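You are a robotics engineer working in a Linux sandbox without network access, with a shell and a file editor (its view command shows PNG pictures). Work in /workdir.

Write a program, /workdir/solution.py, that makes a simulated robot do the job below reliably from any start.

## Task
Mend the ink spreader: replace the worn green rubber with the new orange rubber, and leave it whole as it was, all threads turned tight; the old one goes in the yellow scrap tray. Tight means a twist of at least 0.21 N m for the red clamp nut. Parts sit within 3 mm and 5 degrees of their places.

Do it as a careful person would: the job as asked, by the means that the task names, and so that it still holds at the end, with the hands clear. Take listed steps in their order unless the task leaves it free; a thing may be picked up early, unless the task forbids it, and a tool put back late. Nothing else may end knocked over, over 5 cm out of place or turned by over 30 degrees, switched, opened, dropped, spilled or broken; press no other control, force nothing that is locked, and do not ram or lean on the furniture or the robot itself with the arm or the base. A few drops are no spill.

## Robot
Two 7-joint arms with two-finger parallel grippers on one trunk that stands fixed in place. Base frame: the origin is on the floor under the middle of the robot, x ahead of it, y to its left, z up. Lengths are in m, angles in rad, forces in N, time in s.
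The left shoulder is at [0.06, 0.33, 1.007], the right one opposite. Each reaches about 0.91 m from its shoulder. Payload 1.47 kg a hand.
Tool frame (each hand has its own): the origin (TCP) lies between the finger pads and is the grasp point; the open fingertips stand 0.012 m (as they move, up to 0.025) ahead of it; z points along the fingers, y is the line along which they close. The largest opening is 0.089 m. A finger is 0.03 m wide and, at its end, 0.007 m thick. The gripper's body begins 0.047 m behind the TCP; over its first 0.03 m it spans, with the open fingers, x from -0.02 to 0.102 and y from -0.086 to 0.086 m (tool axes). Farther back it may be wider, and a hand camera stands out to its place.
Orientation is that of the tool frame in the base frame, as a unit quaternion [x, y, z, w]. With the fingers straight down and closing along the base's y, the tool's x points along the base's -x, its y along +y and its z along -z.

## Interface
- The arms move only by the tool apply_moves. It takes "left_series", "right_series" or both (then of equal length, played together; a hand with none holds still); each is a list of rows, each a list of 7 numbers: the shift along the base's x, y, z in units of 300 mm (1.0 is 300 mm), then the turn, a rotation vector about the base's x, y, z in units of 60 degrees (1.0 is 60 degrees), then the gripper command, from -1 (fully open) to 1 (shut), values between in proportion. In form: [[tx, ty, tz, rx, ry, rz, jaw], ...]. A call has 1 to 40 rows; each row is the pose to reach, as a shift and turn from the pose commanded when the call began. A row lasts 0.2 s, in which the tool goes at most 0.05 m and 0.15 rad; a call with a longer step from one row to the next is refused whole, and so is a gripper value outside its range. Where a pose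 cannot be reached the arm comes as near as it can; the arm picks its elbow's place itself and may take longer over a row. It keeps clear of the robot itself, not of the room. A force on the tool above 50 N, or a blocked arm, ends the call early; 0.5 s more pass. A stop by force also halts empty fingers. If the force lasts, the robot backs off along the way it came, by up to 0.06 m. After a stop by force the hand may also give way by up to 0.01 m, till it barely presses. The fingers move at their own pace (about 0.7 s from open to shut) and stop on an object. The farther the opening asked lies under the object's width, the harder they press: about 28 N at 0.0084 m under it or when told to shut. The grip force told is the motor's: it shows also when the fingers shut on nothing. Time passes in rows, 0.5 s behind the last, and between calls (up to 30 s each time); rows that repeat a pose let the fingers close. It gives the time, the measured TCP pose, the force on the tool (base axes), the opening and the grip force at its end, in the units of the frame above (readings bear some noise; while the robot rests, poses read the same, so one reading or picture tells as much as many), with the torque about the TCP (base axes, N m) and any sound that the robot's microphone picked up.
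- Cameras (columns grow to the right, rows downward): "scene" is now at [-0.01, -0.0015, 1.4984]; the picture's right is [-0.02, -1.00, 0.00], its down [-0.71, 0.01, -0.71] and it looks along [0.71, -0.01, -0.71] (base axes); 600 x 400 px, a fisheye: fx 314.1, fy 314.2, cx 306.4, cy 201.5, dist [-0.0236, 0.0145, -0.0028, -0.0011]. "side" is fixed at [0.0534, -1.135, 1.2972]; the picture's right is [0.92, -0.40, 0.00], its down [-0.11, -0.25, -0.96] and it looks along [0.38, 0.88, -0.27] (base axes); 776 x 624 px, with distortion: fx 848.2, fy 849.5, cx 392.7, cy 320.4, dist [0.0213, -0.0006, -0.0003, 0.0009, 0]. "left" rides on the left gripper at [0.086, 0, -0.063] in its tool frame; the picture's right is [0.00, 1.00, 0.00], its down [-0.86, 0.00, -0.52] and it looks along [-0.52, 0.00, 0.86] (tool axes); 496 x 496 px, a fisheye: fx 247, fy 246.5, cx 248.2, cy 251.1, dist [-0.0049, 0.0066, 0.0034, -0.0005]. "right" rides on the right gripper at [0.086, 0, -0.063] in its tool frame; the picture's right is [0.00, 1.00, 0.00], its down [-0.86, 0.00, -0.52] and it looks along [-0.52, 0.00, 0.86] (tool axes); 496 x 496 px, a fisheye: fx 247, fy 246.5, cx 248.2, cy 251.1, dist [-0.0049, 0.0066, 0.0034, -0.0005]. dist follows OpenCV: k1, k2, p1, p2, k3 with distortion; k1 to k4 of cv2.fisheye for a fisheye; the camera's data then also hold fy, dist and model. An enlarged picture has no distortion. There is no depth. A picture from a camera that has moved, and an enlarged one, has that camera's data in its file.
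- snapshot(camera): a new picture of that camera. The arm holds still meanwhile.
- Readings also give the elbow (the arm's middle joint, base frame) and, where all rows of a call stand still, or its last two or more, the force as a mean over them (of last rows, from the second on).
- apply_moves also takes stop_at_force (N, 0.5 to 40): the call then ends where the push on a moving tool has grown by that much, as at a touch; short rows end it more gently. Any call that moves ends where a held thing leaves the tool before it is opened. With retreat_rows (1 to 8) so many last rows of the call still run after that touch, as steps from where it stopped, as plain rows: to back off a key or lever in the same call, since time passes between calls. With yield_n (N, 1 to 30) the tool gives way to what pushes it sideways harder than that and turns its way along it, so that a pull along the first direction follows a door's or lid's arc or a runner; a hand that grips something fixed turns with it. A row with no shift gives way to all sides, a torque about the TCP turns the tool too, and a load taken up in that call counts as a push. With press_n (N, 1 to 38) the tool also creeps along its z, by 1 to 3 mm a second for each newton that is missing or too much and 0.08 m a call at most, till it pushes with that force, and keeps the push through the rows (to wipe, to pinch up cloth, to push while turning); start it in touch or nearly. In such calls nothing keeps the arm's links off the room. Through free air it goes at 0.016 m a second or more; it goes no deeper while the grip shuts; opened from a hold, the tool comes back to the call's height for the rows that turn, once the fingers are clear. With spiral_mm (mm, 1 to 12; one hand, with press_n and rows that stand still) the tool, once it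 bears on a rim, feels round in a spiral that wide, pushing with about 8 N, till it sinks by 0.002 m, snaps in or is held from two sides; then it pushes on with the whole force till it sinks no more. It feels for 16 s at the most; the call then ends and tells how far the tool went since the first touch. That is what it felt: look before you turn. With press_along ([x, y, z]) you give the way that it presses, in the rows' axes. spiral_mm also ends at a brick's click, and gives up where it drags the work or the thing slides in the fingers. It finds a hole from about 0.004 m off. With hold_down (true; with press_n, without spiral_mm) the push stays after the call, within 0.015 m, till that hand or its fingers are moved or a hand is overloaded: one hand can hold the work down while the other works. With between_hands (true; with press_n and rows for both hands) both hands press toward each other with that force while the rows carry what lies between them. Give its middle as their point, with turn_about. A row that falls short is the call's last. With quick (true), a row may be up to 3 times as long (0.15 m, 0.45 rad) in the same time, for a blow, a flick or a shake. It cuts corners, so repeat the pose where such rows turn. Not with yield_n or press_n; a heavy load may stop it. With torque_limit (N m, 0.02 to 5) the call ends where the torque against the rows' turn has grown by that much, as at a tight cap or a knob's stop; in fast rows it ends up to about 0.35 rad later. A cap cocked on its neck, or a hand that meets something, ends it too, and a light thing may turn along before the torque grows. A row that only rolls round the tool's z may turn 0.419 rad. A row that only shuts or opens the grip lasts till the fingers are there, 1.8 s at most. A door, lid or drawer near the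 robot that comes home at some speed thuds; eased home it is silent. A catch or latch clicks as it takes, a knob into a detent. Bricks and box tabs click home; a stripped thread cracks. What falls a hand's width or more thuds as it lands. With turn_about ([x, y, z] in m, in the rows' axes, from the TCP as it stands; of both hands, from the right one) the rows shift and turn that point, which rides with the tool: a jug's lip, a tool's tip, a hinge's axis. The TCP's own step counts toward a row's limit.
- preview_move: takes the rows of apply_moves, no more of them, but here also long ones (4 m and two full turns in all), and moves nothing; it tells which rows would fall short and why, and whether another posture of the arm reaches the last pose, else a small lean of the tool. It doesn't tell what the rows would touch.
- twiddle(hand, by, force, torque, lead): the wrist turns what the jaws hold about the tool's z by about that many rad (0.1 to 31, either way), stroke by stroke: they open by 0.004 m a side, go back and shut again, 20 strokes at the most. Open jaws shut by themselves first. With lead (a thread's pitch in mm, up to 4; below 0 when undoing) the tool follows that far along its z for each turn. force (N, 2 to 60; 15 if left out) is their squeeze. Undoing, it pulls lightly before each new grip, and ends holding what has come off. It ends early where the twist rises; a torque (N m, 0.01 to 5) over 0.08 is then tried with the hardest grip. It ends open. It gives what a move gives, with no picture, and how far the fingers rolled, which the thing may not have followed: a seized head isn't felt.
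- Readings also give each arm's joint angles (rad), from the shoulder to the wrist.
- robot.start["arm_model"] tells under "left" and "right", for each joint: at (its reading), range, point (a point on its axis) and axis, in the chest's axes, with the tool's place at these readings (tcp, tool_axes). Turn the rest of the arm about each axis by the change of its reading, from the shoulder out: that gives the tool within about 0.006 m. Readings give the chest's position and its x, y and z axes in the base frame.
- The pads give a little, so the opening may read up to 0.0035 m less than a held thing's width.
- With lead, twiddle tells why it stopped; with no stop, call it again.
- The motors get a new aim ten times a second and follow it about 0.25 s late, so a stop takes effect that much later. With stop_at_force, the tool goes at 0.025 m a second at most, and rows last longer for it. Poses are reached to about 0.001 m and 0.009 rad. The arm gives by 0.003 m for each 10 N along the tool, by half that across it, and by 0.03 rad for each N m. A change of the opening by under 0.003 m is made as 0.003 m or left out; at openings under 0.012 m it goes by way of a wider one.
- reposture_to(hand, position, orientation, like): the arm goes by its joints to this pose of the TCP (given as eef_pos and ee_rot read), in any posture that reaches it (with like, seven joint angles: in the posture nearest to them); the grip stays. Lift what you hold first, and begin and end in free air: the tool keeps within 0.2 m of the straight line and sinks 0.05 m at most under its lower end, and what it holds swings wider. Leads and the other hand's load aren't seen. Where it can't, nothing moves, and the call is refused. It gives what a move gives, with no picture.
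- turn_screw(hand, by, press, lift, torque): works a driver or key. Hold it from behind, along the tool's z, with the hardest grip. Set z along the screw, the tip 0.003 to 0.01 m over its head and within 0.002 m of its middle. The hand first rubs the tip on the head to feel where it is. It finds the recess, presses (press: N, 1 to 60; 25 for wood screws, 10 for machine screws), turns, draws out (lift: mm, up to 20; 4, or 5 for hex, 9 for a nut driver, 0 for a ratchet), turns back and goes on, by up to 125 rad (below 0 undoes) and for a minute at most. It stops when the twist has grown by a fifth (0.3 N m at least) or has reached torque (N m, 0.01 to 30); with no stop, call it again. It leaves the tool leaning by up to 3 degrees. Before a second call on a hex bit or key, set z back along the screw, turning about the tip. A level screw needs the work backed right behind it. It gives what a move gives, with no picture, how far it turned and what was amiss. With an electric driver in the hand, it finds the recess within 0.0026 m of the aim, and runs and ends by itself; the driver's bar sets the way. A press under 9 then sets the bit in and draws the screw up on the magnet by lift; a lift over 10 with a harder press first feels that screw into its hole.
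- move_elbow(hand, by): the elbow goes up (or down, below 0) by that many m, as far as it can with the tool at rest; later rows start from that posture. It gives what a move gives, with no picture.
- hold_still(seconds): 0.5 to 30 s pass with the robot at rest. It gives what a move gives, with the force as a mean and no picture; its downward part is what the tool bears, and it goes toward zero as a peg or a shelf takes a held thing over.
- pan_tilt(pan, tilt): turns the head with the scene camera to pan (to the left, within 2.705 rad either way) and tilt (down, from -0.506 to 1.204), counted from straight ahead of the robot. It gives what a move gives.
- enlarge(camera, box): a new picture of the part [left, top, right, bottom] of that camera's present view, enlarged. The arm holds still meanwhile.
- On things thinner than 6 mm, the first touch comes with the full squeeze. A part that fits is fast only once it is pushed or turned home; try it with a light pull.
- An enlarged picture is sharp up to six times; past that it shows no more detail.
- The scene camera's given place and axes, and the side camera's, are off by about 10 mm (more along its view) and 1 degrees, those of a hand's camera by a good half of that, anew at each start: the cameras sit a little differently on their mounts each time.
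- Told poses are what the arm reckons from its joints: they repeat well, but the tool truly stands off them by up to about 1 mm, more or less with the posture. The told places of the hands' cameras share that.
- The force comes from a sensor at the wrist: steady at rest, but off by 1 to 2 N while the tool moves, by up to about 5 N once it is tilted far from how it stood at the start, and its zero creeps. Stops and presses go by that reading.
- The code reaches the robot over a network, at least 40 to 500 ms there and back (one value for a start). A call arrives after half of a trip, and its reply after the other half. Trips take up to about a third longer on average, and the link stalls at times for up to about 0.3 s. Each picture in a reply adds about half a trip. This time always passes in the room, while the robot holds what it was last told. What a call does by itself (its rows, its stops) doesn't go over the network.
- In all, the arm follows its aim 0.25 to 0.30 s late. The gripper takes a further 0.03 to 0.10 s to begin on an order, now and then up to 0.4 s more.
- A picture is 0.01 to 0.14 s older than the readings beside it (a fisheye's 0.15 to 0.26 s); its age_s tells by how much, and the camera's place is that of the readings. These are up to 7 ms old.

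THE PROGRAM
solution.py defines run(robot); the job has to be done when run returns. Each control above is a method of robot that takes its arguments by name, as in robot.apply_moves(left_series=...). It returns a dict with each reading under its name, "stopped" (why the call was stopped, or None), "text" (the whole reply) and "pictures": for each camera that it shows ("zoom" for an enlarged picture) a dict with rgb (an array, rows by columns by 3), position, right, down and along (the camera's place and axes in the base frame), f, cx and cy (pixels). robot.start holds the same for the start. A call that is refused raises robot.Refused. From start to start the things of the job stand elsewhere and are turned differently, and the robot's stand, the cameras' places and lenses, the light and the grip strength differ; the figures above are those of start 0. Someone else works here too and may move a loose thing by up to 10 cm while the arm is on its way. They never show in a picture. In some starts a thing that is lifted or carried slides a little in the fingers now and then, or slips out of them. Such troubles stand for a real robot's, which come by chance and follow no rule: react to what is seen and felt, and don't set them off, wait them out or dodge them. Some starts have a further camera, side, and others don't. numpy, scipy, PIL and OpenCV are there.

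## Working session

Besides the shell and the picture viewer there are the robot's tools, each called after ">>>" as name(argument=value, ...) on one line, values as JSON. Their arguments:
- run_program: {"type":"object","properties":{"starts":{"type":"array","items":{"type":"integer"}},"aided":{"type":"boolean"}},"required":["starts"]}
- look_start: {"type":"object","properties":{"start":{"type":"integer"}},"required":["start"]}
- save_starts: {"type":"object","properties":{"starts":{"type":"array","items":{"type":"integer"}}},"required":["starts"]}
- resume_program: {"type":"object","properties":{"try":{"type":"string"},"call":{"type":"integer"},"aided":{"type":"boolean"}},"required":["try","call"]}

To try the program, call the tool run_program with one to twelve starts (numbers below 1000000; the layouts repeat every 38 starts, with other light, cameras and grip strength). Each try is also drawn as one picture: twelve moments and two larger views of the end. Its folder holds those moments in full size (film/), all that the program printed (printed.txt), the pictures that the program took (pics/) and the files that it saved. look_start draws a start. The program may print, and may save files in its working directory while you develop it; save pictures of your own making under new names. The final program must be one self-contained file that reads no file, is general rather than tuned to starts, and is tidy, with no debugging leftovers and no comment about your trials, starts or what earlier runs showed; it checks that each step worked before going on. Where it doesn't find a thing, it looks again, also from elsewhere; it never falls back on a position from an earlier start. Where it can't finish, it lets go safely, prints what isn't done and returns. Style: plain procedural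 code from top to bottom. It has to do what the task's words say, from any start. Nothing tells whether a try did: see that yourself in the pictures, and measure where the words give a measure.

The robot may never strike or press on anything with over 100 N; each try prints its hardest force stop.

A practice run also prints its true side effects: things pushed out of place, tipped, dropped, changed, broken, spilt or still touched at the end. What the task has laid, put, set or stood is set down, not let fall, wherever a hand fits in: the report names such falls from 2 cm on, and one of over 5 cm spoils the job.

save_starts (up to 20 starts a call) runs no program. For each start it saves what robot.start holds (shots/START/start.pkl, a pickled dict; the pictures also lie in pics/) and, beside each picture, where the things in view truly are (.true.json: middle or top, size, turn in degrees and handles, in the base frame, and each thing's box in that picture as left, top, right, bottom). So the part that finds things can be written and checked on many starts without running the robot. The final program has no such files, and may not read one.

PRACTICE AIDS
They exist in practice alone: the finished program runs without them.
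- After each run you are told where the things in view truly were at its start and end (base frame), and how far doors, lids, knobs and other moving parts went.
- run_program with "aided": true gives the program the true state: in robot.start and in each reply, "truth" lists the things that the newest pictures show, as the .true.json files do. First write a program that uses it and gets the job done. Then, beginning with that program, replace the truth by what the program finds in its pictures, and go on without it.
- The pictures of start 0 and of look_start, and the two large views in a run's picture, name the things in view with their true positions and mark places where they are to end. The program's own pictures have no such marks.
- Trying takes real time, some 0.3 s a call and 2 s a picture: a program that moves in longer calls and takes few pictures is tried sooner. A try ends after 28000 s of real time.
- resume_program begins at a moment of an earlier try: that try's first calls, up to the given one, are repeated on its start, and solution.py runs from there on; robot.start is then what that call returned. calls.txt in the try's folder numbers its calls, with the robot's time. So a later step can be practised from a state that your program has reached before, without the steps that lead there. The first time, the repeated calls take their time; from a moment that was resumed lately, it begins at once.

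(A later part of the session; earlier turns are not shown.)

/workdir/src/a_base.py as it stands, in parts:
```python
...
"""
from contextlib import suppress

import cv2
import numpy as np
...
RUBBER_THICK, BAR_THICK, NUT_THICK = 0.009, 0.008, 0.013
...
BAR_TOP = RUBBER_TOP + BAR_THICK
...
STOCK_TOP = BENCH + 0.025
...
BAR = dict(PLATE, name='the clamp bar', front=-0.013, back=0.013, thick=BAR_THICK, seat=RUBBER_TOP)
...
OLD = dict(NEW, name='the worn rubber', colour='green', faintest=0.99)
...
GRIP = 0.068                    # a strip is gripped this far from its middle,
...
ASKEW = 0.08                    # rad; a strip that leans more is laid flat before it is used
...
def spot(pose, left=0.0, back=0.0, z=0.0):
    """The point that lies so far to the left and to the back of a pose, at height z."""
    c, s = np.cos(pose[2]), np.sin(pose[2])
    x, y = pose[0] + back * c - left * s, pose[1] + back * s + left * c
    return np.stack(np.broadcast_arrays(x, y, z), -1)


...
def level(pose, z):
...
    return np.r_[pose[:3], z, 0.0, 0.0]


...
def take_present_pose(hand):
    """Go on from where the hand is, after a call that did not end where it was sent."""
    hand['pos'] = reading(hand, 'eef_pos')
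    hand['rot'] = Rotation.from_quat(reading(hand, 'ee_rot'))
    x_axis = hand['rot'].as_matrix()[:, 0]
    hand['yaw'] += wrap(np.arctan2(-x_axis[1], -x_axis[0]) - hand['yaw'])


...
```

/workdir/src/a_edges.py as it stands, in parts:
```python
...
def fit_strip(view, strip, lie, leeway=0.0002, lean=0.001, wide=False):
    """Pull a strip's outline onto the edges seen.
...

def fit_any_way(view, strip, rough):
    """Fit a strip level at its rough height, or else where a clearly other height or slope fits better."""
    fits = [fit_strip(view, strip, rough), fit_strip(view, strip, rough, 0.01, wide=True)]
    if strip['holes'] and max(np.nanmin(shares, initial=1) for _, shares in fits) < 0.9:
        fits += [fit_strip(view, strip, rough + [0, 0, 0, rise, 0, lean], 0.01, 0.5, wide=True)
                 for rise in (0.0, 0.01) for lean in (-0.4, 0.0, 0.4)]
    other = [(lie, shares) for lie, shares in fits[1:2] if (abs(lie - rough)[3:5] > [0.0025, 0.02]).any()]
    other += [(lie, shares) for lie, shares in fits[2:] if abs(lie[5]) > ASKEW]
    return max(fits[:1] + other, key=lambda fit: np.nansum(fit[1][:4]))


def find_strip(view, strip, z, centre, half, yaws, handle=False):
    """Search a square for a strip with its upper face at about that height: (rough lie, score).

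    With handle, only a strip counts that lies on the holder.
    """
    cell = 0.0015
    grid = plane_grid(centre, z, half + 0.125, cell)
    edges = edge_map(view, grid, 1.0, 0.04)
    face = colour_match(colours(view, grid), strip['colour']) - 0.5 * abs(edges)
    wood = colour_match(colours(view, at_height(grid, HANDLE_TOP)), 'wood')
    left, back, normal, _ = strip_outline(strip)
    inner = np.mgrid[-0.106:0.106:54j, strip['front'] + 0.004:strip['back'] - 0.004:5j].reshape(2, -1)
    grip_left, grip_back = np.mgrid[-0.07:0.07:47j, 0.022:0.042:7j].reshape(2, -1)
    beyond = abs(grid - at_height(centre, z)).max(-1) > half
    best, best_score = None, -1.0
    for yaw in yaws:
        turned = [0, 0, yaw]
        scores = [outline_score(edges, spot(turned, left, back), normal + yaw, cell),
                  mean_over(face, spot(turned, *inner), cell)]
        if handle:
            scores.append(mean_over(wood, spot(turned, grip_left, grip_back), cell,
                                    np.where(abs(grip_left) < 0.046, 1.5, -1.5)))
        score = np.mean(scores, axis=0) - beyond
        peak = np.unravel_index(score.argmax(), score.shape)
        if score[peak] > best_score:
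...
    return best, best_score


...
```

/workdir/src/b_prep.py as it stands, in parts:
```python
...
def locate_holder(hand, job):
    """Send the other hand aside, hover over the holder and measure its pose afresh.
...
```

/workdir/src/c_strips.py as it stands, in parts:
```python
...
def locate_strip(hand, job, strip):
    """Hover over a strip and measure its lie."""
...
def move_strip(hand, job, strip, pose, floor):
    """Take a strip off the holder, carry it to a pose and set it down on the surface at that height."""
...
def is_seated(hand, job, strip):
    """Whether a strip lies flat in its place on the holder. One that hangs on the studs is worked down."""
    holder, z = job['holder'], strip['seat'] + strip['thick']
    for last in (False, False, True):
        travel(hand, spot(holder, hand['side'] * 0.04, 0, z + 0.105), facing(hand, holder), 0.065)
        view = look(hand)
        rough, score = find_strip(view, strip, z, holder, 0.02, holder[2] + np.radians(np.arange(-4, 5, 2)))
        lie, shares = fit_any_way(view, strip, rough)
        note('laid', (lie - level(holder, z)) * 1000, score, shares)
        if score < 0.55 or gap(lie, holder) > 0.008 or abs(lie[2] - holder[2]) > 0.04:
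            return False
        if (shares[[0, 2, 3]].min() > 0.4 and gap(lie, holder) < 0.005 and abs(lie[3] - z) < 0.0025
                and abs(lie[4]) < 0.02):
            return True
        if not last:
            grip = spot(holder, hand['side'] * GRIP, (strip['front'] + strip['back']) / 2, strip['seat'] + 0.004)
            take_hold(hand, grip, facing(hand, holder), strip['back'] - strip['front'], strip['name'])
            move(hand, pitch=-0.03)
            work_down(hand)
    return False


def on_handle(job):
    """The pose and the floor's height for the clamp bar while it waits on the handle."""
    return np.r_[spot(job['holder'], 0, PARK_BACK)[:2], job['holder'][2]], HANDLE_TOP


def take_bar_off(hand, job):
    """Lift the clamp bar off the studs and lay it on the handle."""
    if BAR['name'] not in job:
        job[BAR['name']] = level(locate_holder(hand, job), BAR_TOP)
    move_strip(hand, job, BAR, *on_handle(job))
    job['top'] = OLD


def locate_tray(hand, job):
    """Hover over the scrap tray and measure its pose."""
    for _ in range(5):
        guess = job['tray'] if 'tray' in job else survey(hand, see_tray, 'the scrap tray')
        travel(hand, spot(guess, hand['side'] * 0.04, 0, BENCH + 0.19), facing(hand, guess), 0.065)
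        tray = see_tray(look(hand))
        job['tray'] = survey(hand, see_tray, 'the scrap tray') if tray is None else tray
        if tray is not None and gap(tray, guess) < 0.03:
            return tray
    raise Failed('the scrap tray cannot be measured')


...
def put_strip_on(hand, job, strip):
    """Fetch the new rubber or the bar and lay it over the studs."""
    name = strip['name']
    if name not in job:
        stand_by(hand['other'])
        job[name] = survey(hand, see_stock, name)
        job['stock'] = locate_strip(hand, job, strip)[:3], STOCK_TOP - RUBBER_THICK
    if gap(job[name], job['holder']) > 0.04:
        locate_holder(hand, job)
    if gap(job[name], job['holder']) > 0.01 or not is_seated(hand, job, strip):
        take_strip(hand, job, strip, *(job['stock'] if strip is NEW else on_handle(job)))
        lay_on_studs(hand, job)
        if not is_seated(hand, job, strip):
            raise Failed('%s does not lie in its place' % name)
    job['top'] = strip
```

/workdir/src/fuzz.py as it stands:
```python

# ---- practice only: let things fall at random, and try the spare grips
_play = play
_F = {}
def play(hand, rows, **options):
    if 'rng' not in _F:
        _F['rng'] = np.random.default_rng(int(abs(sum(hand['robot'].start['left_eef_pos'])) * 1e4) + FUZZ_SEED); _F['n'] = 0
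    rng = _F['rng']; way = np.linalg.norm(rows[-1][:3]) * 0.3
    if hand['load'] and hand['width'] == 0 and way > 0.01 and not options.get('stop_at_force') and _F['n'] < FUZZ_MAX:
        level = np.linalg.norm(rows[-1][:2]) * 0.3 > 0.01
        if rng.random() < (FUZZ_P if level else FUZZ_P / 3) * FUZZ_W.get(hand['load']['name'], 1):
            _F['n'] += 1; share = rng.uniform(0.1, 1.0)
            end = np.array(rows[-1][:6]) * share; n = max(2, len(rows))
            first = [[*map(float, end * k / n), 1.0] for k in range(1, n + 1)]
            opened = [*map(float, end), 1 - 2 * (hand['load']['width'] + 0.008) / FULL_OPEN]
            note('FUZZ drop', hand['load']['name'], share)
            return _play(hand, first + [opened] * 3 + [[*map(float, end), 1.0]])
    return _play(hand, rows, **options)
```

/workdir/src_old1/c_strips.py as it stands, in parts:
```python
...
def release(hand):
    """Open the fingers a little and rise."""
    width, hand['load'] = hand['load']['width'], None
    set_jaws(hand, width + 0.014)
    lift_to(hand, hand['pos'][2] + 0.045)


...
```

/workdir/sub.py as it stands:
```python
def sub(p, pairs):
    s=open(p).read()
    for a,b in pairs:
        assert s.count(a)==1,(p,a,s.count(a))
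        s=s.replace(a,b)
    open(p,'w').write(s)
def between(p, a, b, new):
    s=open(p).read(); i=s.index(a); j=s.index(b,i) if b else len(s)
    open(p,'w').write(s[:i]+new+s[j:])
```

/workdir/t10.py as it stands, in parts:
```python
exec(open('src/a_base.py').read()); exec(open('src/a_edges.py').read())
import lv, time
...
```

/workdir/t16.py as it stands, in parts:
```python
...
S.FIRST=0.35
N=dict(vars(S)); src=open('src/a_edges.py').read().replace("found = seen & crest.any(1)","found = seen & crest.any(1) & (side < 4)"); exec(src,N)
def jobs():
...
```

```bash
cd /workdir && python3 - <<'EOF'
from sub import *
between('src/c_strips.py','def take_bar_off(','def locate_tray(','''def take_bar_off(hand, job):
    """Lift the clamp bar off the studs and lay it on the handle."""
    job.setdefault(BAR['name'], level(locate_holder(hand, job), BAR_TOP))
    job['top'] = OLD
    move_strip(hand, job, BAR, *on_handle(job))


''')
sub('src/c_strips.py',[("job['stock'] = locate_strip(hand, job, strip)[:3], STOCK_TOP - RUBBER_THICK","job['stock'] = (job[name][:3].copy(), STOCK_TOP - RUBBER_THICK)"),
("""                and abs(lie[4]) < 0.02):""","""                and abs(lie[4:]).max() < 0.02):""")])
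between('src/a_edges.py','def fit_any_way(','def find_strip(','''def fit_any_way(view, strip, rough):
    """Fit a strip level at its rough height, or else where a clearly other height or slope fits better."""
    flat, free = fit_strip(view, strip, rough), fit_strip(view, strip, rough, 0.01, wide=True)
    differs = (abs(free[0] - rough)[3:5] > [0.0025, 0.02]).any()
    best = free if differs and np.nansum(free[1][:4]) > np.nansum(flat[1][:4]) else flat
    if np.nanmin(best[1][:4], initial=1) < 0.85:
        to_beat = np.nansum(best[1][:4]) + 0.1
        for rise, lean in product((0.0, 0.01), (-0.4, 0.0, 0.4)):
            lie, shares = fit_strip(view, strip, rough + [0, 0, 0, rise, 0, lean], 0.01, 0.5, wide=True)
            if abs(lie[5]) > ASKEW and np.nansum(shares[:4]) > to_beat:
                best, to_beat = (lie, shares), np.nansum(shares[:4])
    return best


''')
sub('src/a_base.py',[("from contextlib import suppress\n","from contextlib import suppress\nfrom itertools import product\n")])
EOF
cat > src/x6.py <<'EOF'

def extra(left, right, job):
    for h in (left, right):
        h['reply'] = h['robot'].start; h['load'] = None
    left['yaw'] = np.pi / 2; take_present_pose(left); left['pitch'] = 0.0
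    if 'X_STOCK' in globals(): job['stock'] = (np.array(X_STOCK), STOCK_TOP - RUBBER_THICK)
    job[X_NAME] = level([*(left['pos'][:2] - spot([0, 0, job['holder'][2]], GRIP)[:2]), job['holder'][2]], X_Z)
    release(left)
_put_nut_on = put_nut_on
def put_nut_on(hand, job): raise SystemExit_()
class SystemExit_(Exception): pass
_attempt = attempt
def attempt(*a):
    try: return _attempt(*a)
    except SystemExit_: return False
EOF
(cat src/x6.py; echo "X_NAME, X_Z = BAR['name'], 0.88") > /tmp/x.py; ./build.py dev 026_start801 11 /tmp/x.py
```

```text
undefined X_STOCK in extra
unused: ['_put_nut_on']
1540 solution.py
```

>>> resume_program(try="026_start801", call=295, aided=true)

```text
start 801: the program ran to its end; ended at 568 s after 61 calls; force stops 0; side effects: none; picture: runs/027_start801/film.png
truly, at the start (base frame, m): spreader holder middle [0.689, 0.04, 0.868], turned -121.0 degrees; new orange rubber middle [0.603, 0.332, 0.87], turned -85.0 degrees; clamp bar middle [0.658, 0.058, 0.871], turned -121.0 degrees; red clamp nut middle [0.695, 0.12, 0.881], turned -121.0 degrees; red clamp nut middle [0.621, -0.004, 0.881], turned -121.0 degrees; worn green rubber middle [0.65, 0.063, 0.862], turned -121.0 degrees; scrap top [0.602, -0.25, 0.854], turned -90.0 degrees; yellow scrap tray middle [0.602, -0.25, 0.862], turned -90.0 degrees; rubber stock board middle [0.603, 0.332, 0.858], turned -85.0 degrees
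truly, at the end (base frame, m): spreader holder middle [0.634, 0.06, 0.868], turned -90.0 degrees; new orange rubber middle [0.588, 0.06, 0.862], turned -90.0 degrees; clamp bar middle [0.597, 0.061, 0.871], turned -90.0 degrees; red clamp nut middle [0.66, 0.145, 0.856], turned 165.0 degrees; red clamp nut middle [0.659, -0.025, 0.856], turned -66.0 degrees; worn green rubber middle [0.6, -0.251, 0.858], turned -90.0 degrees; scrap top [0.602, -0.25, 0.854], turned -90.0 degrees; rubber stock board middle [0.603, 0.332, 0.858], turned -85.0 degrees; yellow scrap tray middle [0.602, -0.25, 0.862], turned -90.0 degrees; first near wing screw middle [0.438, -0.596, 0.875], turned to 0.0 degrees (shut 0.0, open 180.0); first near register stop middle [0.442, -0.596, 0.843], slid to 0.0 (shut -0.04, open 0.04); front panel of the first station middle [0.677, -0.582, 0.85], its own corners [[0.638, -0.425, 0.85], [0.634, -0.725, 0.85], [0.74, -0.749, 0.85], [0.752, -0.431, 0.85]], 100% lying open
truly, parts that move: first near wing screw turns from 0 (shut) to 180 (open) degrees: 0 at the start, 0 to 0 on the way, 0 at the end; first near register stop slides from -40 (shut) to 40 (open) mm: 0 at the start, 0 to 0 on the way, 0 at the end
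Not done: put the left nut on; put the right nut on; tighten the nuts; slide the spreader back; see that the spreader is whole.
```

```bash
cd /workdir; ls; wc -l src/*; cat build.py
```

```text
S.py
__pycache__
after.sh
build.py
build.sh
cal007.pkl
cal_test.py
e1.py
e2.py
e3.py
e4.py
e5.py
layouts.pkl
layouts.txt
lg.sh
lv.py
mkstate.py
mont.py
pics
runs
shots
solution.py
src
src_old1
src_old2
start0
sub.py
sv.py
t1.py
t10.py
t11.py
t12.py
t13.py
t14.py
t15.py
t16.py
t17.py
t18.py
t19.py
t2.py
t20.py
t21.py
t22.py
t23.py
t24.py
t25.py
t26.py
t3.py
t30.py
t31.py
t32.py
t33.py
t4.py
t5.py
t6.py
t7.py
t8.py
t9.py
undefined.py
vis.py
viz
xlib.py
  410 src/a_base.py
  166 src/a_edges.py
  223 src/b_prep.py
  327 src/c_strips.py
  255 src/d_nuts.py
   56 src/dev_head.py
   70 src/e_main.py
   18 src/fuzz.py
    9 src/state.py
   82 src/x1.py
   37 src/x2.py
   16 src/x3.py
   33 src/x4.py
   23 src/x5.py
   15 src/x6.py
 1740 total
#!/usr/bin/env python3
"""build.py dev [run stateNo [extra.py]] | final"""
import os,sys,re,base64,subprocess
parts=[open(f'/workdir/src/{f}.py').read() for f in 'a_base a_edges b_prep c_strips d_nuts e_main'.split()]
if sys.argv[1]=='final':
    s=''.join(parts)
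    s=''.join(l for l in s.splitlines(True) if not l.lstrip().startswith('note('))
else:
    s=parts[0]+open('/workdir/src/dev_head.py').read()+''.join(parts[1:])
    if len(sys.argv)>2:
        blob=base64.b64encode(open(f'/workdir/runs/{sys.argv[2]}/state{int(sys.argv[3]):02d}.pkl','rb').read()).decode()
        s=s.replace("    if not any(attempt(find_spreader, hand, job) for hand in (right, left)):","    start_at = restore(left, right, job)\n    if False:")
        s=s.replace("        note('STEP'","        if done < start_at: continue\n        if done == start_at and 'extra' in globals() and extra(left, right, job): return\n        note('STEP'")
        s+=f'''
def restore(left, right, job):
    import base64
    k, l, r, j = _pickle.loads(base64.b64decode({blob!r}))
    left.update(l); right.update(r); job.update(j)
    top = job['top'][0] if isinstance(job['top'], tuple) else job['top']
    job['top'] = {{x['name']: x for x in (PLATE, BAR, OLD, NEW)}}[top['name']]
    for x in (BAR, OLD, NEW):
        if x['name'] in job: job[x['name']] = np.r_[job[x['name']][:5], 0.0]
    for h in (left, right): h.setdefault('gains', np.ones(3))
    return k
'''
        if len(sys.argv)>4: s+=open(sys.argv[4]).read()
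    if os.environ.get('FUZZ'): s+='\n'+os.environ['FUZZ']+'\n'+open('/workdir/src/fuzz.py').read()
    s+='\n\nrun = _wrap_run(run)\n'
open('/workdir/solution.py','w').write(s)
subprocess.run('cd /workdir; python3 -m py_compile solution.py && python3 undefined.py solution.py; wc -l solution.py',shell=True)
```

```bash
cd /workdir; cat src/a_base.py src/a_edges.py
```

```text
"""Mend the ink spreader: swap the worn green rubber for the new orange one.

A flat part's pose is [x, y, yaw]: the point midway between its two holes (or studs) and
the bearing of its back, which for the holder is the side of the handle. A strip (the bar or
a rubber) has a lie: its pose, the height of its upper face, and its slopes to the left and to the back.
Each hand works at its own end of the spreader. The record "job" holds where things were last seen.
"""
from contextlib import suppress
from itertools import product

import cv2
import numpy as np
from scipy.optimize import least_squares
from scipy.spatial.transform import Rotation

# The spreader's build (m). Each hand corrects these heights by one touch.
BENCH = 0.85
RUBBER_THICK, BAR_THICK, NUT_THICK = 0.009, 0.008, 0.013
PLATE_TOP = BENCH + 0.008
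RUBBER_TOP = PLATE_TOP + RUBBER_THICK
BAR_TOP = RUBBER_TOP + BAR_THICK
NUT_TOP = BAR_TOP + NUT_THICK
STUD_TOP = BENCH + 0.037
HANDLE_TOP = BENCH + 0.022
STOCK_TOP = BENCH + 0.025
TRAY_FLOOR, TRAY_RIM = BENCH + 0.004, BENCH + 0.025
STUD = 0.072                # a stud's distance from the middle
HALF_LENGTH = 0.110
HOLE_RADIUS, STUD_RADIUS, CHAMFER = 0.0045, 0.004, 0.0009
NUT_WIDTH = 0.031
WOOD = np.array([1.155, 1.0, 0.844])    # the handle's hue in ordinary light
LEAD = 0.00125 / (2 * np.pi)    # thread advance per rad
THREAD = 0.0076                 # a nut's way from the start of the thread to its seat

# The flat parts: how far their edges lie to the back of the line through their holes, the height of
# their underside in the spreader, and how faint their outline may be beside a stronger edge (the
# worn rubber's stains must not count).
PLATE = {'name': 'the holder', 'colour': 'steel', 'front': -0.015, 'back': 0.015, 'holes': (STUD, -STUD),
         'thick': PLATE_TOP - BENCH, 'seat': BENCH, 'faintest': 0.35}
BAR = dict(PLATE, name='the clamp bar', front=-0.013, back=0.013, thick=BAR_THICK, seat=RUBBER_TOP)
NEW = dict(PLATE, name='the new rubber', colour='orange', front=-0.033, thick=RUBBER_THICK, seat=PLATE_TOP)
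OLD = dict(NEW, name='the worn rubber', colour='green', faintest=0.99)

# The robot.
FULL_OPEN = 0.0888
CAMERA_PLACE = np.array([0.086, 0.0, -0.063])
CAMERA_AXES = np.array([[0.0, 1.0, 0.0], [-0.85604, 0.0, -0.51691], [-0.51691, 0.0, 0.85604]])
UP = np.array([0.0, 0.0, 1.0])
ELBOW_UP = [0.3, -0.35, -0.3, 2.2, -0.1, 1.3, 0.0]      # an arm's joint angles while it waits

# The way of working.
GRIP = 0.068                    # a strip is gripped this far from its middle,
SPARE_GRIPS = (0.035, 0.096, -0.096)    # or this far, where something is in the fingers' way
ASKEW = 0.08                    # rad; a strip that leans more is laid flat before it is used
NUT_GRIP = 0.003                # the fingertips stay this far above a nut's underside
CARRY = STUD_TOP + 0.008        # the underside of what is carried just clears the studs
PARK_LEFT, PARK_BACK = 0.085, 0.06      # the nuts wait beside the handle, the bar on it
STROKE = 5.5                    # rad that one hand turns at a time
INNER, OUTER = np.radians([190, 272])   # between these yaws a hand is clear of the other at OUTER
AIMS = np.array([(0, 0), (15, 0), (-8, 13), (-8, -13), (8, 13), (8, -13), (-15, 0)]) / 10000   # tried round a stud
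TIGHT, TIGHT_ENOUGH = 0.33, 0.26        # N m, both with a margin over the 0.21 asked for


class Failed(Exception):
    """A step could not be done."""


# ---------------------------------------------------------------- geometry

def spot(pose, left=0.0, back=0.0, z=0.0):
    """The point that lies so far to the left and to the back of a pose, at height z."""
    c, s = np.cos(pose[2]), np.sin(pose[2])
    x, y = pose[0] + back * c - left * s, pose[1] + back * s + left * c
    return np.stack(np.broadcast_arrays(x, y, z), -1)


def pose_between(right, left):
    """The pose of a part from the places of its right and left hole."""
    return np.array([(right[0] + left[0]) / 2, (right[1] + left[1]) / 2,
                     np.arctan2(right[0] - left[0], left[1] - right[1])])


def level(pose, z):
    """The lie of a strip that lies level at a pose, its upper face at height z."""
    return np.r_[pose[:3], z, 0.0, 0.0]


def wrap(angle):
    return (angle + np.pi) % (2 * np.pi) - np.pi


def gap(a, b):
    """Level distance between two points or poses."""
    return float(np.hypot(a[0] - b[0], a[1] - b[1]))


def at_height(point, z):
    return np.asarray(point, float)[..., :3] * [1, 1, 0] + UP * z


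# ---------------------------------------------------------------- arms

def orientation(yaw, pitch=0.0):
    """Fingers down, turned by yaw; pitch raises the camera's side."""
    return Rotation.from_euler('ZY', [yaw, np.pi + pitch])


def new_hand(robot, name):
    """A hand's record: what it was last told, its last reading, its calibration and its load.

    "undone" is how far above its seat the hand's nut is, or None while it is off the thread.
    """
    hand = {'robot': robot, 'name': name, 'side': 1 if name == 'left' else -1,
            'reply': robot.start, 'width': FULL_OPEN, 'yaw': 0.0, 'pitch': 0.0,
            'load': None, 'mount': np.zeros(7), 'gains': np.ones(3), 'shifts': [], 'rise': 0.0, 'unloaded': 0.0,
            'nut': 'the %s nut' % name, 'undone': 0.0}
    hand['shoulder'] = np.array([0.06, 0.33 * hand['side'], 1.007])
    if reading(hand, 'joint angles')[6] > 0:    # the wrist is wound the other way round
        hand['yaw'] = hand['side'] * 2 * np.pi
    take_present_pose(hand)
    return hand


def reading(hand, what):
    return np.array(hand['reply'][hand['name'] + '_' + what], float)


def take_present_pose(hand):
    """Go on from where the hand is, after a call that did not end where it was sent."""
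    hand['pos'] = reading(hand, 'eef_pos')
    hand['rot'] = Rotation.from_quat(reading(hand, 'ee_rot'))
    x_axis = hand['rot'].as_matrix()[:, 0]
    hand['yaw'] += wrap(np.arctan2(-x_axis[1], -x_axis[0]) - hand['yaw'])


def row(shift, turn, width):
    return [float(v) for v in (*(np.asarray(shift) / 0.3), *(np.asarray(turn) / (np.pi / 3)),
                               1 - 2 * width / FULL_OPEN)]


def play(hand, rows, **options):
    """Run rows, and make sure that what the hand carries is still in it."""
    hand['reply'] = hand['robot'].apply_moves(**{hand['name'] + '_series': rows}, **options)
    if hand['load'] and not holds(hand, hand['load']['width']):
        raise Failed('%s slipped from the fingers' % hand['load']['name'])
    return hand['reply']['stopped']


def move(hand, pos=None, yaw=None, pitch=None, width=None, step=0.045, guard=None, pause=0):
    """Go straight to a pose. With guard (N) it ends at a touch. Returns whether it got there."""
    pos = hand['pos'] if pos is None else np.asarray(pos, float)
    yaw = hand['yaw'] if yaw is None else yaw
    pitch = hand['pitch'] if pitch is None else pitch
    if abs(yaw - hand['yaw']) > 3.0 and not move(hand, (pos + hand['pos']) / 2, (yaw + hand['yaw']) / 2,
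                                                 pitch, width, step, guard):
        return False
    hand['width'] = hand['width'] if width is None else width
    shift = pos - hand['pos']
    turn = (orientation(yaw, pitch) * hand['rot'].inv()).as_rotvec()
    options = {'stop_at_force': guard} if guard else {}
    if not guard and hand['width'] > 0 and np.linalg.norm(turn) > 0.5:
        options['quick'] = True
    turn_step = 0.3 if 'quick' in options else 0.14
    count = int(np.ceil(max(np.linalg.norm(shift) / step, np.linalg.norm(turn) / turn_step, 1)))
    count = min(count, 40 - pause)
    rows = [row(shift * k / count, turn * k / count, hand['width']) for k in range(1, count + 1)]
    stopped = play(hand, rows + rows[-1:] * pause, **options)
    start = hand['pos']
    hand.update(pos=pos, yaw=yaw, pitch=pitch, rot=orientation(yaw, pitch))
    now = reading(hand, 'eef_pos')
    if stopped and guard and np.linalg.norm(turn) < 0.02 and shift.any():
        hand['pos'] = start + shift * ((now - start) @ shift) / (shift @ shift)
    elif stopped or np.linalg.norm(now - pos) > 0.008:
        take_present_pose(hand)
        return False
    return not stopped


def lift_to(hand, z, **options):
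    return move(hand, at_height(hand['pos'], z), **options)


def set_jaws(hand, width):
    """Open to a width, or shut hard with 0. Returns the opening that results."""
    move(hand, width=width)
    return float(reading(hand, 'width'))


def holds(hand, width):
    return abs(reading(hand, 'width') - width) < 0.005 and reading(hand, 'grasp_force') > 5


def settle(hand, pos, yaw, pitch=0.0):
    """Go to a pose and take out what the arm falls short of it."""
    move(hand, pos, yaw, pitch, pause=2)
    for _ in range(4):
        short = at_height(pos - reading(hand, 'eef_pos'), 0)
        turn = (orientation(yaw, pitch) * Rotation.from_quat(reading(hand, 'ee_rot')).inv()).as_rotvec()[2]
        if np.linalg.norm(short) < 0.0006 and abs(turn) < 0.005:
            break
        move(hand, hand['pos'] + np.clip(short, -0.001, 0.001) * 0.7,
             hand['yaw'] + np.clip(turn, -0.01, 0.01) * 0.7, pause=1)


def rest(hand):
    """Hold still. Returns the upward force on the tool and the torque about it."""
    hand['reply'] = hand['robot'].hold_still(seconds=0.5)
    return float(reading(hand, 'wrist_force')[2]), reading(hand, 'torque')


def facing(hand, pose):
    """The hand's yaw for working at its end of a part: jaws across it, camera over its middle."""
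    middle = hand['side'] * np.radians(165)
    return middle + wrap(pose[2] + hand['side'] * np.pi / 2 - middle)


def tool_height(hand, tips, width):
    """The TCP height that puts the fingertips at a height; they reach out as they close."""
    ahead = np.interp(width, [0.0, 0.02, 0.03, 0.04, 0.05, 0.06, 0.07, 0.089],
                      [0.0248, 0.0258, 0.0254, 0.0246, 0.0232, 0.0216, 0.0194, 0.012])
    return tips + ahead + hand['rise']


def reach_limit(z):
    """How far from its shoulder, measured level, an upright tool can work at height z."""
    return 0.076 + np.sqrt(0.642 ** 2 - (z + 0.247 - 1.007) ** 2)


def in_reach(hand, pos):
    """The nearest point to pos at the same height that the upright tool reaches."""
    share = min(1.0, reach_limit(pos[2]) / gap(pos, hand['shoulder']))
    return at_height(hand['shoulder'] + (np.asarray(pos) - hand['shoulder']) * share, pos[2])


def travel(hand, pos, yaw, width=None, height=BENCH + 0.095):
    """Go over the things on the bench to a pose above them, and come to rest there."""
    pos = in_reach(hand, pos)
    if gap(pos, hand['pos']) > 0.004 and hand['pos'][2] < min(height, pos[2]) - 0.002:
        move(hand, in_reach(hand, at_height(hand['pos'], min(height, pos[2]))))
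    if not move(hand, pos, yaw, 0.0, width, pause=2):
        raise Failed('the %s hand cannot get to its place' % hand['name'])


def stand_by(hand):
    """Rise and wait on the hand's own side, out of the other's way, with the shoulder unwound."""
    place, yaw = np.array([0.44, 0.37 * hand['side'], BENCH + 0.18]), hand['side'] * np.pi
    if np.linalg.norm(hand['pos'] - place) > 0.01:
        travel(hand, place, yaw)
    if abs(reading(hand, 'joint angles')[0]) > 0.8:
        with suppress(hand['robot'].Refused):
            hand['reply'] = hand['robot'].reposture_to(hand=hand['name'], position=place.tolist(), like=ELBOW_UP,
                                                       orientation=orientation(yaw).as_quat().tolist())
            take_present_pose(hand)


# ---------------------------------------------------------------- cameras

def mounted(told, mount):
    """A camera with its mount's shift, turn and focal error taken out."""
    return dict(told, place=told['place'] + mount[:3] @ told['axes'],
                axes=Rotation.from_rotvec(mount[3:6]).as_matrix() @ told['axes'],
                f=told['f'] * (1 + mount[6]), fy=told['fy'] * (1 + mount[6]))


def look(hand, box=None):
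    """A picture of the resting hand's camera, placed in the frame of that arm's readings."""
    if box is None:
        picture = hand['robot'].snapshot(camera=hand['name'])['pictures'][hand['name']]
    else:
        picture = hand['robot'].enlarge(camera=hand['name'], box=box)['pictures']['zoom']
    axes = np.array([picture['right'], picture['down'], picture['along']])
    tool_axes = axes.T @ CAMERA_AXES
    tool_place = np.array(picture['position']) - tool_axes @ CAMERA_PLACE
    hand['shifts'].append(tool_place - reading(hand, 'eef_pos'))
    shift = np.median(hand['shifts'][-9:], axis=0)
    fisheye = picture.get('model') == 'fisheye'
    corner = 0.5 if fisheye else 0.0    # the fisheye's centre is counted from the first pixel's corner
    told = {'rgb': (picture['rgb'] * hand['gains']).astype(np.float32), 'place': picture['position'] - shift,
            'axes': axes, 'f': picture['f'], 'fy': picture.get('fy', picture['f']),
            'cx': picture['cx'] - corner, 'cy': picture['cy'] - corner,
            'dist': picture['dist'] if fisheye else None,
            'tool_place': tool_place - shift, 'tool_axes': tool_axes}
    return dict(mounted(told, hand['mount']), told=told)


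def project(view, points):
    """The pixels at which points are seen."""
    ray = (np.asarray(points) - view['place']) @ view['axes'].T
    if view['dist'] is None:
        scale = 1 / np.maximum(ray[..., 2], 1e-6)
    else:
        radius = np.hypot(ray[..., 0], ray[..., 1]) + 1e-12
        angle = np.arctan2(radius, ray[..., 2])
        scale = angle * np.polyval([*view['dist'][::-1], 1], angle ** 2) / radius
    return np.stack([view['cx'] + view['f'] * scale * ray[..., 0],
                     view['cy'] + view['fy'] * scale * ray[..., 1]], -1)


def colours(view, points):
    """The colours seen at a two-dimensional array of points; black outside the picture."""
    pixels = project(view, points).astype(np.float32)
    return cv2.remap(view['rgb'], pixels[..., 0], pixels[..., 1], cv2.INTER_LINEAR)


def plane_grid(centre, z, half, cell):
    """A level square of points: rows run along x, columns along y."""
    steps = np.arange(-round(half / cell), round(half / cell) + 1) * cell
    return spot([centre[0], centre[1], 0.0], steps[None, :], steps[:, None], z)


def ramp(value, low, high):
    return np.clip((value - low) / (high - low), 0, 1)


def colour_match(rgb, colour):
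    """How well each pixel has a part's colour, from 0 to 1."""
    r, g, b = rgb[..., 0], rgb[..., 1], rgb[..., 2]
    if colour == 'red':
        return ramp((r - g - np.maximum(g - b, (b - g) / 2)) / (r + 25), 0.08, 0.2)
    if colour == 'green':
        return ramp((g - np.maximum(r, b)) / (g + 25), 0.02, 0.1)
    if colour == 'steel':
        return ramp(np.ptp(rgb, axis=-1) / (g + 25), 0.4, 0.25) * ramp(g, 25, 50)
    warmth = (r - b) / (r + 25)
    yellowness = (g - b) / np.maximum(r - b, 1)
    if colour == 'orange':
        return ramp(warmth, 0.25, 0.4) * ramp(yellowness, 0.1, 0.25) * ramp(r, 70, 110)
    if colour == 'yellow':
        return ramp(warmth, 0.18, 0.3) * ramp(yellowness, 0.52, 0.66)
    return ramp(warmth, 0.04, 0.14) * ramp(warmth, 0.6, 0.5) * ramp(yellowness, 0.1, 0.3) * ramp(r, 50, 80)


def find_patch(view, colour, size, z, centre, half, turn=np.pi / 2):
    """The best rectangle (length, width) of a colour at a height: (pose of its middle, score)."""
    cell = 0.002
    grid = plane_grid(centre, z, half, cell)
    match = colour_match(colours(view, grid), colour).astype(np.float32)
    kernel_grid = plane_grid([0, 0], 0, np.hypot(*size) / 2 + 0.02, cell)
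    best, best_score = None, -1.0
    for yaw in np.arange(-turn, turn, np.radians(2.5)):
        back = kernel_grid[..., 0] * np.cos(yaw) + kernel_grid[..., 1] * np.sin(yaw)
        left = kernel_grid[..., 1] * np.cos(yaw) - kernel_grid[..., 0] * np.sin(yaw)
        outside = np.maximum(abs(left) - size[0] / 2, abs(back) - size[1] / 2)
        inner, border = outside < 0, (outside >= 0) & (outside < 0.016)
        kernel = (inner / inner.sum() - border / border.sum()).astype(np.float32)
        score = cv2.filter2D(match, -1, kernel, borderType=cv2.BORDER_CONSTANT)
        peak = np.unravel_index(score.argmax(), score.shape)
        if score[peak] > best_score:
            best, best_score = np.array([*grid[peak][:2], yaw]), float(score[peak])
    return best, best_score


def nut_hole(view, point):
    """The middle of the hole in a nut's upper face, from a point near it; None if not seen."""
    point = np.array(point, float)
    for _ in range(3):
        grid = plane_grid(point, point[2], 0.011, 0.00025)
        radius = np.linalg.norm(grid - point, axis=-1)
        rgb = colours(view, grid)
        red = rgb[..., 0] - (rgb[..., 1] + rgb[..., 2]) / 2
        face = np.median(red[(radius > 0.0065) & (radius < 0.010)])
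        hole = np.percentile(red[radius < 0.0045], 50)
        weight = ramp((face - red) / max(face - hole, 8), 0.25, 0.75) * (radius < 0.0075)
        if weight.sum() < 100:
            return None
        point = (grid * weight[..., None]).sum((0, 1)) / weight.sum()
    diameter = 2 * np.sqrt(weight.sum() / np.pi) * 0.00025
    return point if 0.0068 < diameter < 0.011 else None


def find_nuts(view, z, centre, half):
    """The middles of the red nuts whose upper faces lie at about that height, best first."""
    grid = plane_grid(centre, z, half + 0.02, 0.001)
    rgb = colours(view, grid)
    match = colour_match(rgb, 'red')
    brightest = cv2.dilate(rgb[..., 0] * match, np.ones((21, 21), np.uint8))
    match = match * ramp(rgb[..., 0] / (brightest + 1), 0.35, 0.55)
    radius = np.linalg.norm(plane_grid([0, 0], 0, 0.022, 0.001), axis=-1)
    face, hole, around = (radius > 0.006) & (radius < 0.0145), radius < 0.003, (radius > 0.018) & (radius < 0.022)
    kernel = face / face.sum() - 0.4 * hole / hole.sum() - 0.5 * around / around.sum()
    score = cv2.filter2D(match, -1, kernel.astype(np.float32), borderType=cv2.BORDER_CONSTANT)
    nuts = []
    while score.max() > 0.48:
        peak = grid[np.unravel_index(score.argmax(), score.shape)]
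        score[np.linalg.norm(grid - peak, axis=-1) < 0.025] = 0
        middle, quality = nut_hole(view, peak), 1.0
        if middle is None:
            middle, quality = nut_face(view, peak, 0.005)
        if quality > 0.45:
            nuts.append(middle)
    return nuts


def handle_colours(view, pose):
    return colours(view, plane_grid(spot(pose, 0, 0.052), HANDLE_TOP, 0.02, 0.002))


def find_whole_spreader(view, centre, half):
    """The pose of the assembled spreader from its two nuts and the handle behind them."""
    nuts = sorted(find_nuts(view, NUT_TOP, centre, half), key=lambda nut: nut[1])
    best, best_share = None, 0.3
    for i, right in enumerate(nuts):
        for left in nuts[i + 1:]:
            if abs(gap(right, left) - 2 * STUD) < 0.016:
                pose = pose_between(right, left)
                share = colour_match(handle_colours(view, pose), 'wood').mean()
                if share > best_share:
                    best, best_share = pose, share
    return best



# ---------------------------------------------------------------- outlines

def edge_map(view, grid, blur, faint):
    """The colour edges on a level grid, as complex numbers: strength (0 to 1) and twice the normal's angle."""
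    shade = cv2.GaussianBlur(np.log(colours(view, grid) + 25), (0, 0), blur)
    slope = np.gradient(shade, axis=0) + 1j * np.gradient(shade, axis=1)
    return (slope ** 2).sum(-1) / ((abs(slope) ** 2).sum(-1) + faint ** 2)


def mean_over(image, offsets, cell, weights=1.0):
    """For each cell of a grid, the weighted mean of the image at the given offsets (m) from it."""
    steps = np.round(offsets[:, :2] / cell).astype(int)
    half = abs(steps).max()
    kernel = np.zeros((2 * half + 1, 2 * half + 1), np.float32)
    np.add.at(kernel, (steps[:, 0] + half, steps[:, 1] + half), weights / len(steps))
    return cv2.filter2D(image.astype(np.float32), -1, kernel, borderType=cv2.BORDER_CONSTANT)


def outline_score(edges, offsets, normals, cell):
    """For each cell of an edge map, how well an outline placed there runs along edges."""
    return (mean_over(edges.real, offsets, cell, np.cos(2 * normals))
            + mean_over(edges.imag, offsets, cell, np.sin(2 * normals)))


def strip_outline(strip):
    """Points round a strip's upper face and its holes: left, back, the normal's angle from the back, side."""
    lengthwise = np.linspace(-0.106, 0.106, 72)
    across = np.linspace(strip['front'] + 0.003, strip['back'] - 0.003, 36)
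    circle = np.linspace(0, 2 * np.pi, 24, endpoint=False)
    sides = [(lengthwise, strip['front'], np.pi), (lengthwise, strip['back'], 0.0),
             (HALF_LENGTH, across, np.pi / 2), (-HALF_LENGTH, across, -np.pi / 2)]
    sides += [(hole - HOLE_RADIUS * np.sin(circle), -HOLE_RADIUS * np.cos(circle), circle) for hole in strip['holes']]
    return np.concatenate([np.stack(np.broadcast_arrays(*side, k)) for k, side in enumerate(sides)], axis=1)


def on_edge(strip):
    """The shape that a strip has while it stands on a long edge."""
    return dict(strip, front=-strip['thick'] / 2, back=strip['thick'] / 2, thick=strip['back'] - strip['front'], holes=())


def on_strip(lie, left=0.0, back=0.0):
    """A point of a strip's upper face."""
    return spot(lie, left, back * np.cos(lie[5]), lie[3] + lie[4] * np.asarray(left) + back * np.sin(lie[5]))


def in_picture(view, points):
    pixels = project(view, points)
    size = np.array(view['rgb'].shape[1::-1])
    return ((pixels > 3) & (pixels < size - 4)).all(-1) & (colours(view, points[None])[0].max(-1) > 8)


def fit_strip(view, strip, lie, leeway=0.0002, lean=0.001, wide=False):
    """Pull a strip's outline onto the edges seen.

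    Its height may be off by leeway (m) and its slope to the back by lean (rad). With wide, the edges
    are first looked for farther from the outline.
    Returns the better lie, and for each edge and hole the share found (nan if out of view).
    """
    left, back, normal, side = strip_outline(strip)
    start = np.r_[lie, 0.0]
    guess = start.copy()
    for reach in (0.012, 0.008) * wide + (0.005, 0.0035, 0.0025, 0.0015, 0.0015):
        points = on_strip(guess, left, back)
        normals = spot([0, 0, guess[2]], np.sin(normal), np.cos(normal))
        offsets = np.linspace(-reach, reach, 41)
        shade = np.sqrt(colours(view, points[:, None] + normals[:, None] * offsets[:, None]))
        slope = np.linalg.norm(np.gradient(shade, offsets, axis=1), axis=-1)
        slope = cv2.GaussianBlur(slope, (0, 0), 0.006 / reach, sigmaY=0.01)
        strong = np.maximum(slope.max(1, keepdims=True) * strip['faintest'], 120)
        crest = (slope[:, 1:-1] >= np.maximum(slope[:, :-2], slope[:, 2:])) & (slope[:, 1:-1] > strong)
        peak = crest.argmax(1) + 1      # the first strong edge on the way out from the face
        seen = in_picture(view, points)
        found = seen & crest.any(1)
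        edge = project(view, points + normals * offsets[peak][:, None])
        tangent = project(view, points + np.cross(normals, UP) * 0.001) - project(view, points)
        outward = tangent[:, ::-1] * [1, -1] / np.linalg.norm(tangent, axis=1, keepdims=True)

        def misfit(guess):
            """The last unknown is how many pixels a bright part spreads in the picture."""
            pixels = project(view, on_strip(guess, left, back))
            errors = (((pixels - edge) * outward).sum(1) + guess[6]) * found
            return np.r_[errors, (guess - start)[3:] / [leeway, leeway * 10, lean, 0.3]]

        fit = least_squares(misfit, guess, x_scale=[0.001] * 5 + [0.01, 1], loss='soft_l1', f_scale=0.3)
        guess = fit.x
    good = found & (abs(fit.fun[:-4]) < 1.0)
    return guess[:6], np.array([good[side == k].mean() if seen[side == k].mean() > 0.4 else np.nan
                                for k in np.unique(side)])


def fit_any_way(view, strip, rough):
    """Fit a strip level at its rough height, or else where a clearly other height or slope fits better."""
    flat, free = fit_strip(view, strip, rough), fit_strip(view, strip, rough, 0.01, wide=True)
    differs = (abs(free[0] - rough)[3:5] > [0.0025, 0.02]).any()
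    best = free if differs and np.nansum(free[1][:4]) > np.nansum(flat[1][:4]) else flat
    if np.nanmin(best[1][:4], initial=1) < 0.85:
        to_beat = np.nansum(best[1][:4]) + 0.1
        for rise, lean in product((0.0, 0.01), (-0.4, 0.0, 0.4)):
            lie, shares = fit_strip(view, strip, rough + [0, 0, 0, rise, 0, lean], 0.01, 0.5, wide=True)
            if abs(lie[5]) > ASKEW and np.nansum(shares[:4]) > to_beat:
                best, to_beat = (lie, shares), np.nansum(shares[:4])
    return best


def find_strip(view, strip, z, centre, half, yaws, handle=False):
    """Search a square for a strip with its upper face at about that height: (rough lie, score).

    With handle, only a strip counts that lies on the holder.
    """
    cell = 0.0015
    grid = plane_grid(centre, z, half + 0.125, cell)
    edges = edge_map(view, grid, 1.0, 0.04)
    face = colour_match(colours(view, grid), strip['colour']) - 0.5 * abs(edges)
    wood = colour_match(colours(view, at_height(grid, HANDLE_TOP)), 'wood')
    left, back, normal, _ = strip_outline(strip)
    inner = np.mgrid[-0.106:0.106:54j, strip['front'] + 0.004:strip['back'] - 0.004:5j].reshape(2, -1)
    grip_left, grip_back = np.mgrid[-0.07:0.07:47j, 0.022:0.042:7j].reshape(2, -1)
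    beyond = abs(grid - at_height(centre, z)).max(-1) > half
    best, best_score = None, -1.0
    for yaw in yaws:
        turned = [0, 0, yaw]
        scores = [outline_score(edges, spot(turned, left, back), normal + yaw, cell),
                  mean_over(face, spot(turned, *inner), cell)]
        if handle:
            scores.append(mean_over(wood, spot(turned, grip_left, grip_back), cell,
                                    np.where(abs(grip_left) < 0.046, 1.5, -1.5)))
        score = np.mean(scores, axis=0) - beyond
        peak = np.unravel_index(score.argmax(), score.shape)
        if score[peak] > best_score:
            best, best_score = level([*grid[peak][:2], yaw], z), float(score[peak])
    return best, best_score


def stud_tip(view, guess, reach):
    """The middle of a stud's tip, from its flat end, its chamfer and its flanks: (point, score)."""
    cell = 0.0001
    guess = at_height(guess, STUD_TOP)
    away = np.arctan2(*(guess - view['place'])[1::-1])
    circle = np.linspace(-np.pi, np.pi, 72, endpoint=False)
    depths = np.linspace(CHAMFER, 0.009, 12)
    parts = [(circle, STUD_RADIUS - CHAMFER, 0.0), (circle[abs(abs(circle) - np.pi / 2) < 0.5], STUD_RADIUS, CHAMFER),
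             (np.pi / 2, STUD_RADIUS, depths), (-np.pi / 2, STUD_RADIUS, depths)]
    angle, radius, depth = np.concatenate([np.stack(np.broadcast_arrays(*part)) for part in parts], axis=1)
    rays = spot([*guess[:2], away], radius * np.sin(angle), radius * np.cos(angle), STUD_TOP - depth) - view['place']
    offsets = view['place'] + rays * (STUD_TOP - view['place'][2]) / rays[:, 2:] - guess
    grid = plane_grid(guess, STUD_TOP, reach + 0.016, cell)
    score = outline_score(edge_map(view, grid, 1.5, 0.03), offsets, angle + away, cell)
    score[np.linalg.norm(grid - guess, axis=-1) > reach] = -1
    peak = np.unravel_index(score.argmax(), score.shape)
    return grid[peak], float(score[peak])


def nut_face(view, guess, reach):
    """The middle of a nut's upper face, from its rim and its hole: (point, score)."""
    cell = 0.0001
    circle = np.linspace(0, 2 * np.pi, 72, endpoint=False)
    grid = plane_grid(guess, guess[2], reach + 0.018, cell)
    score = 0
    for radius, blur in ((0.00435, 2), (0.0157, 3)):
        ring = spot([0, 0, 0], radius * np.sin(circle), radius * np.cos(circle))
        score = score + outline_score(edge_map(view, grid, blur, 0.02), ring, circle, cell) / 2
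    score[np.linalg.norm(grid - guess, axis=-1) > reach] = -1
    peak = np.unravel_index(score.argmax(), score.shape)
    return grid[peak], float(score[peak])
```

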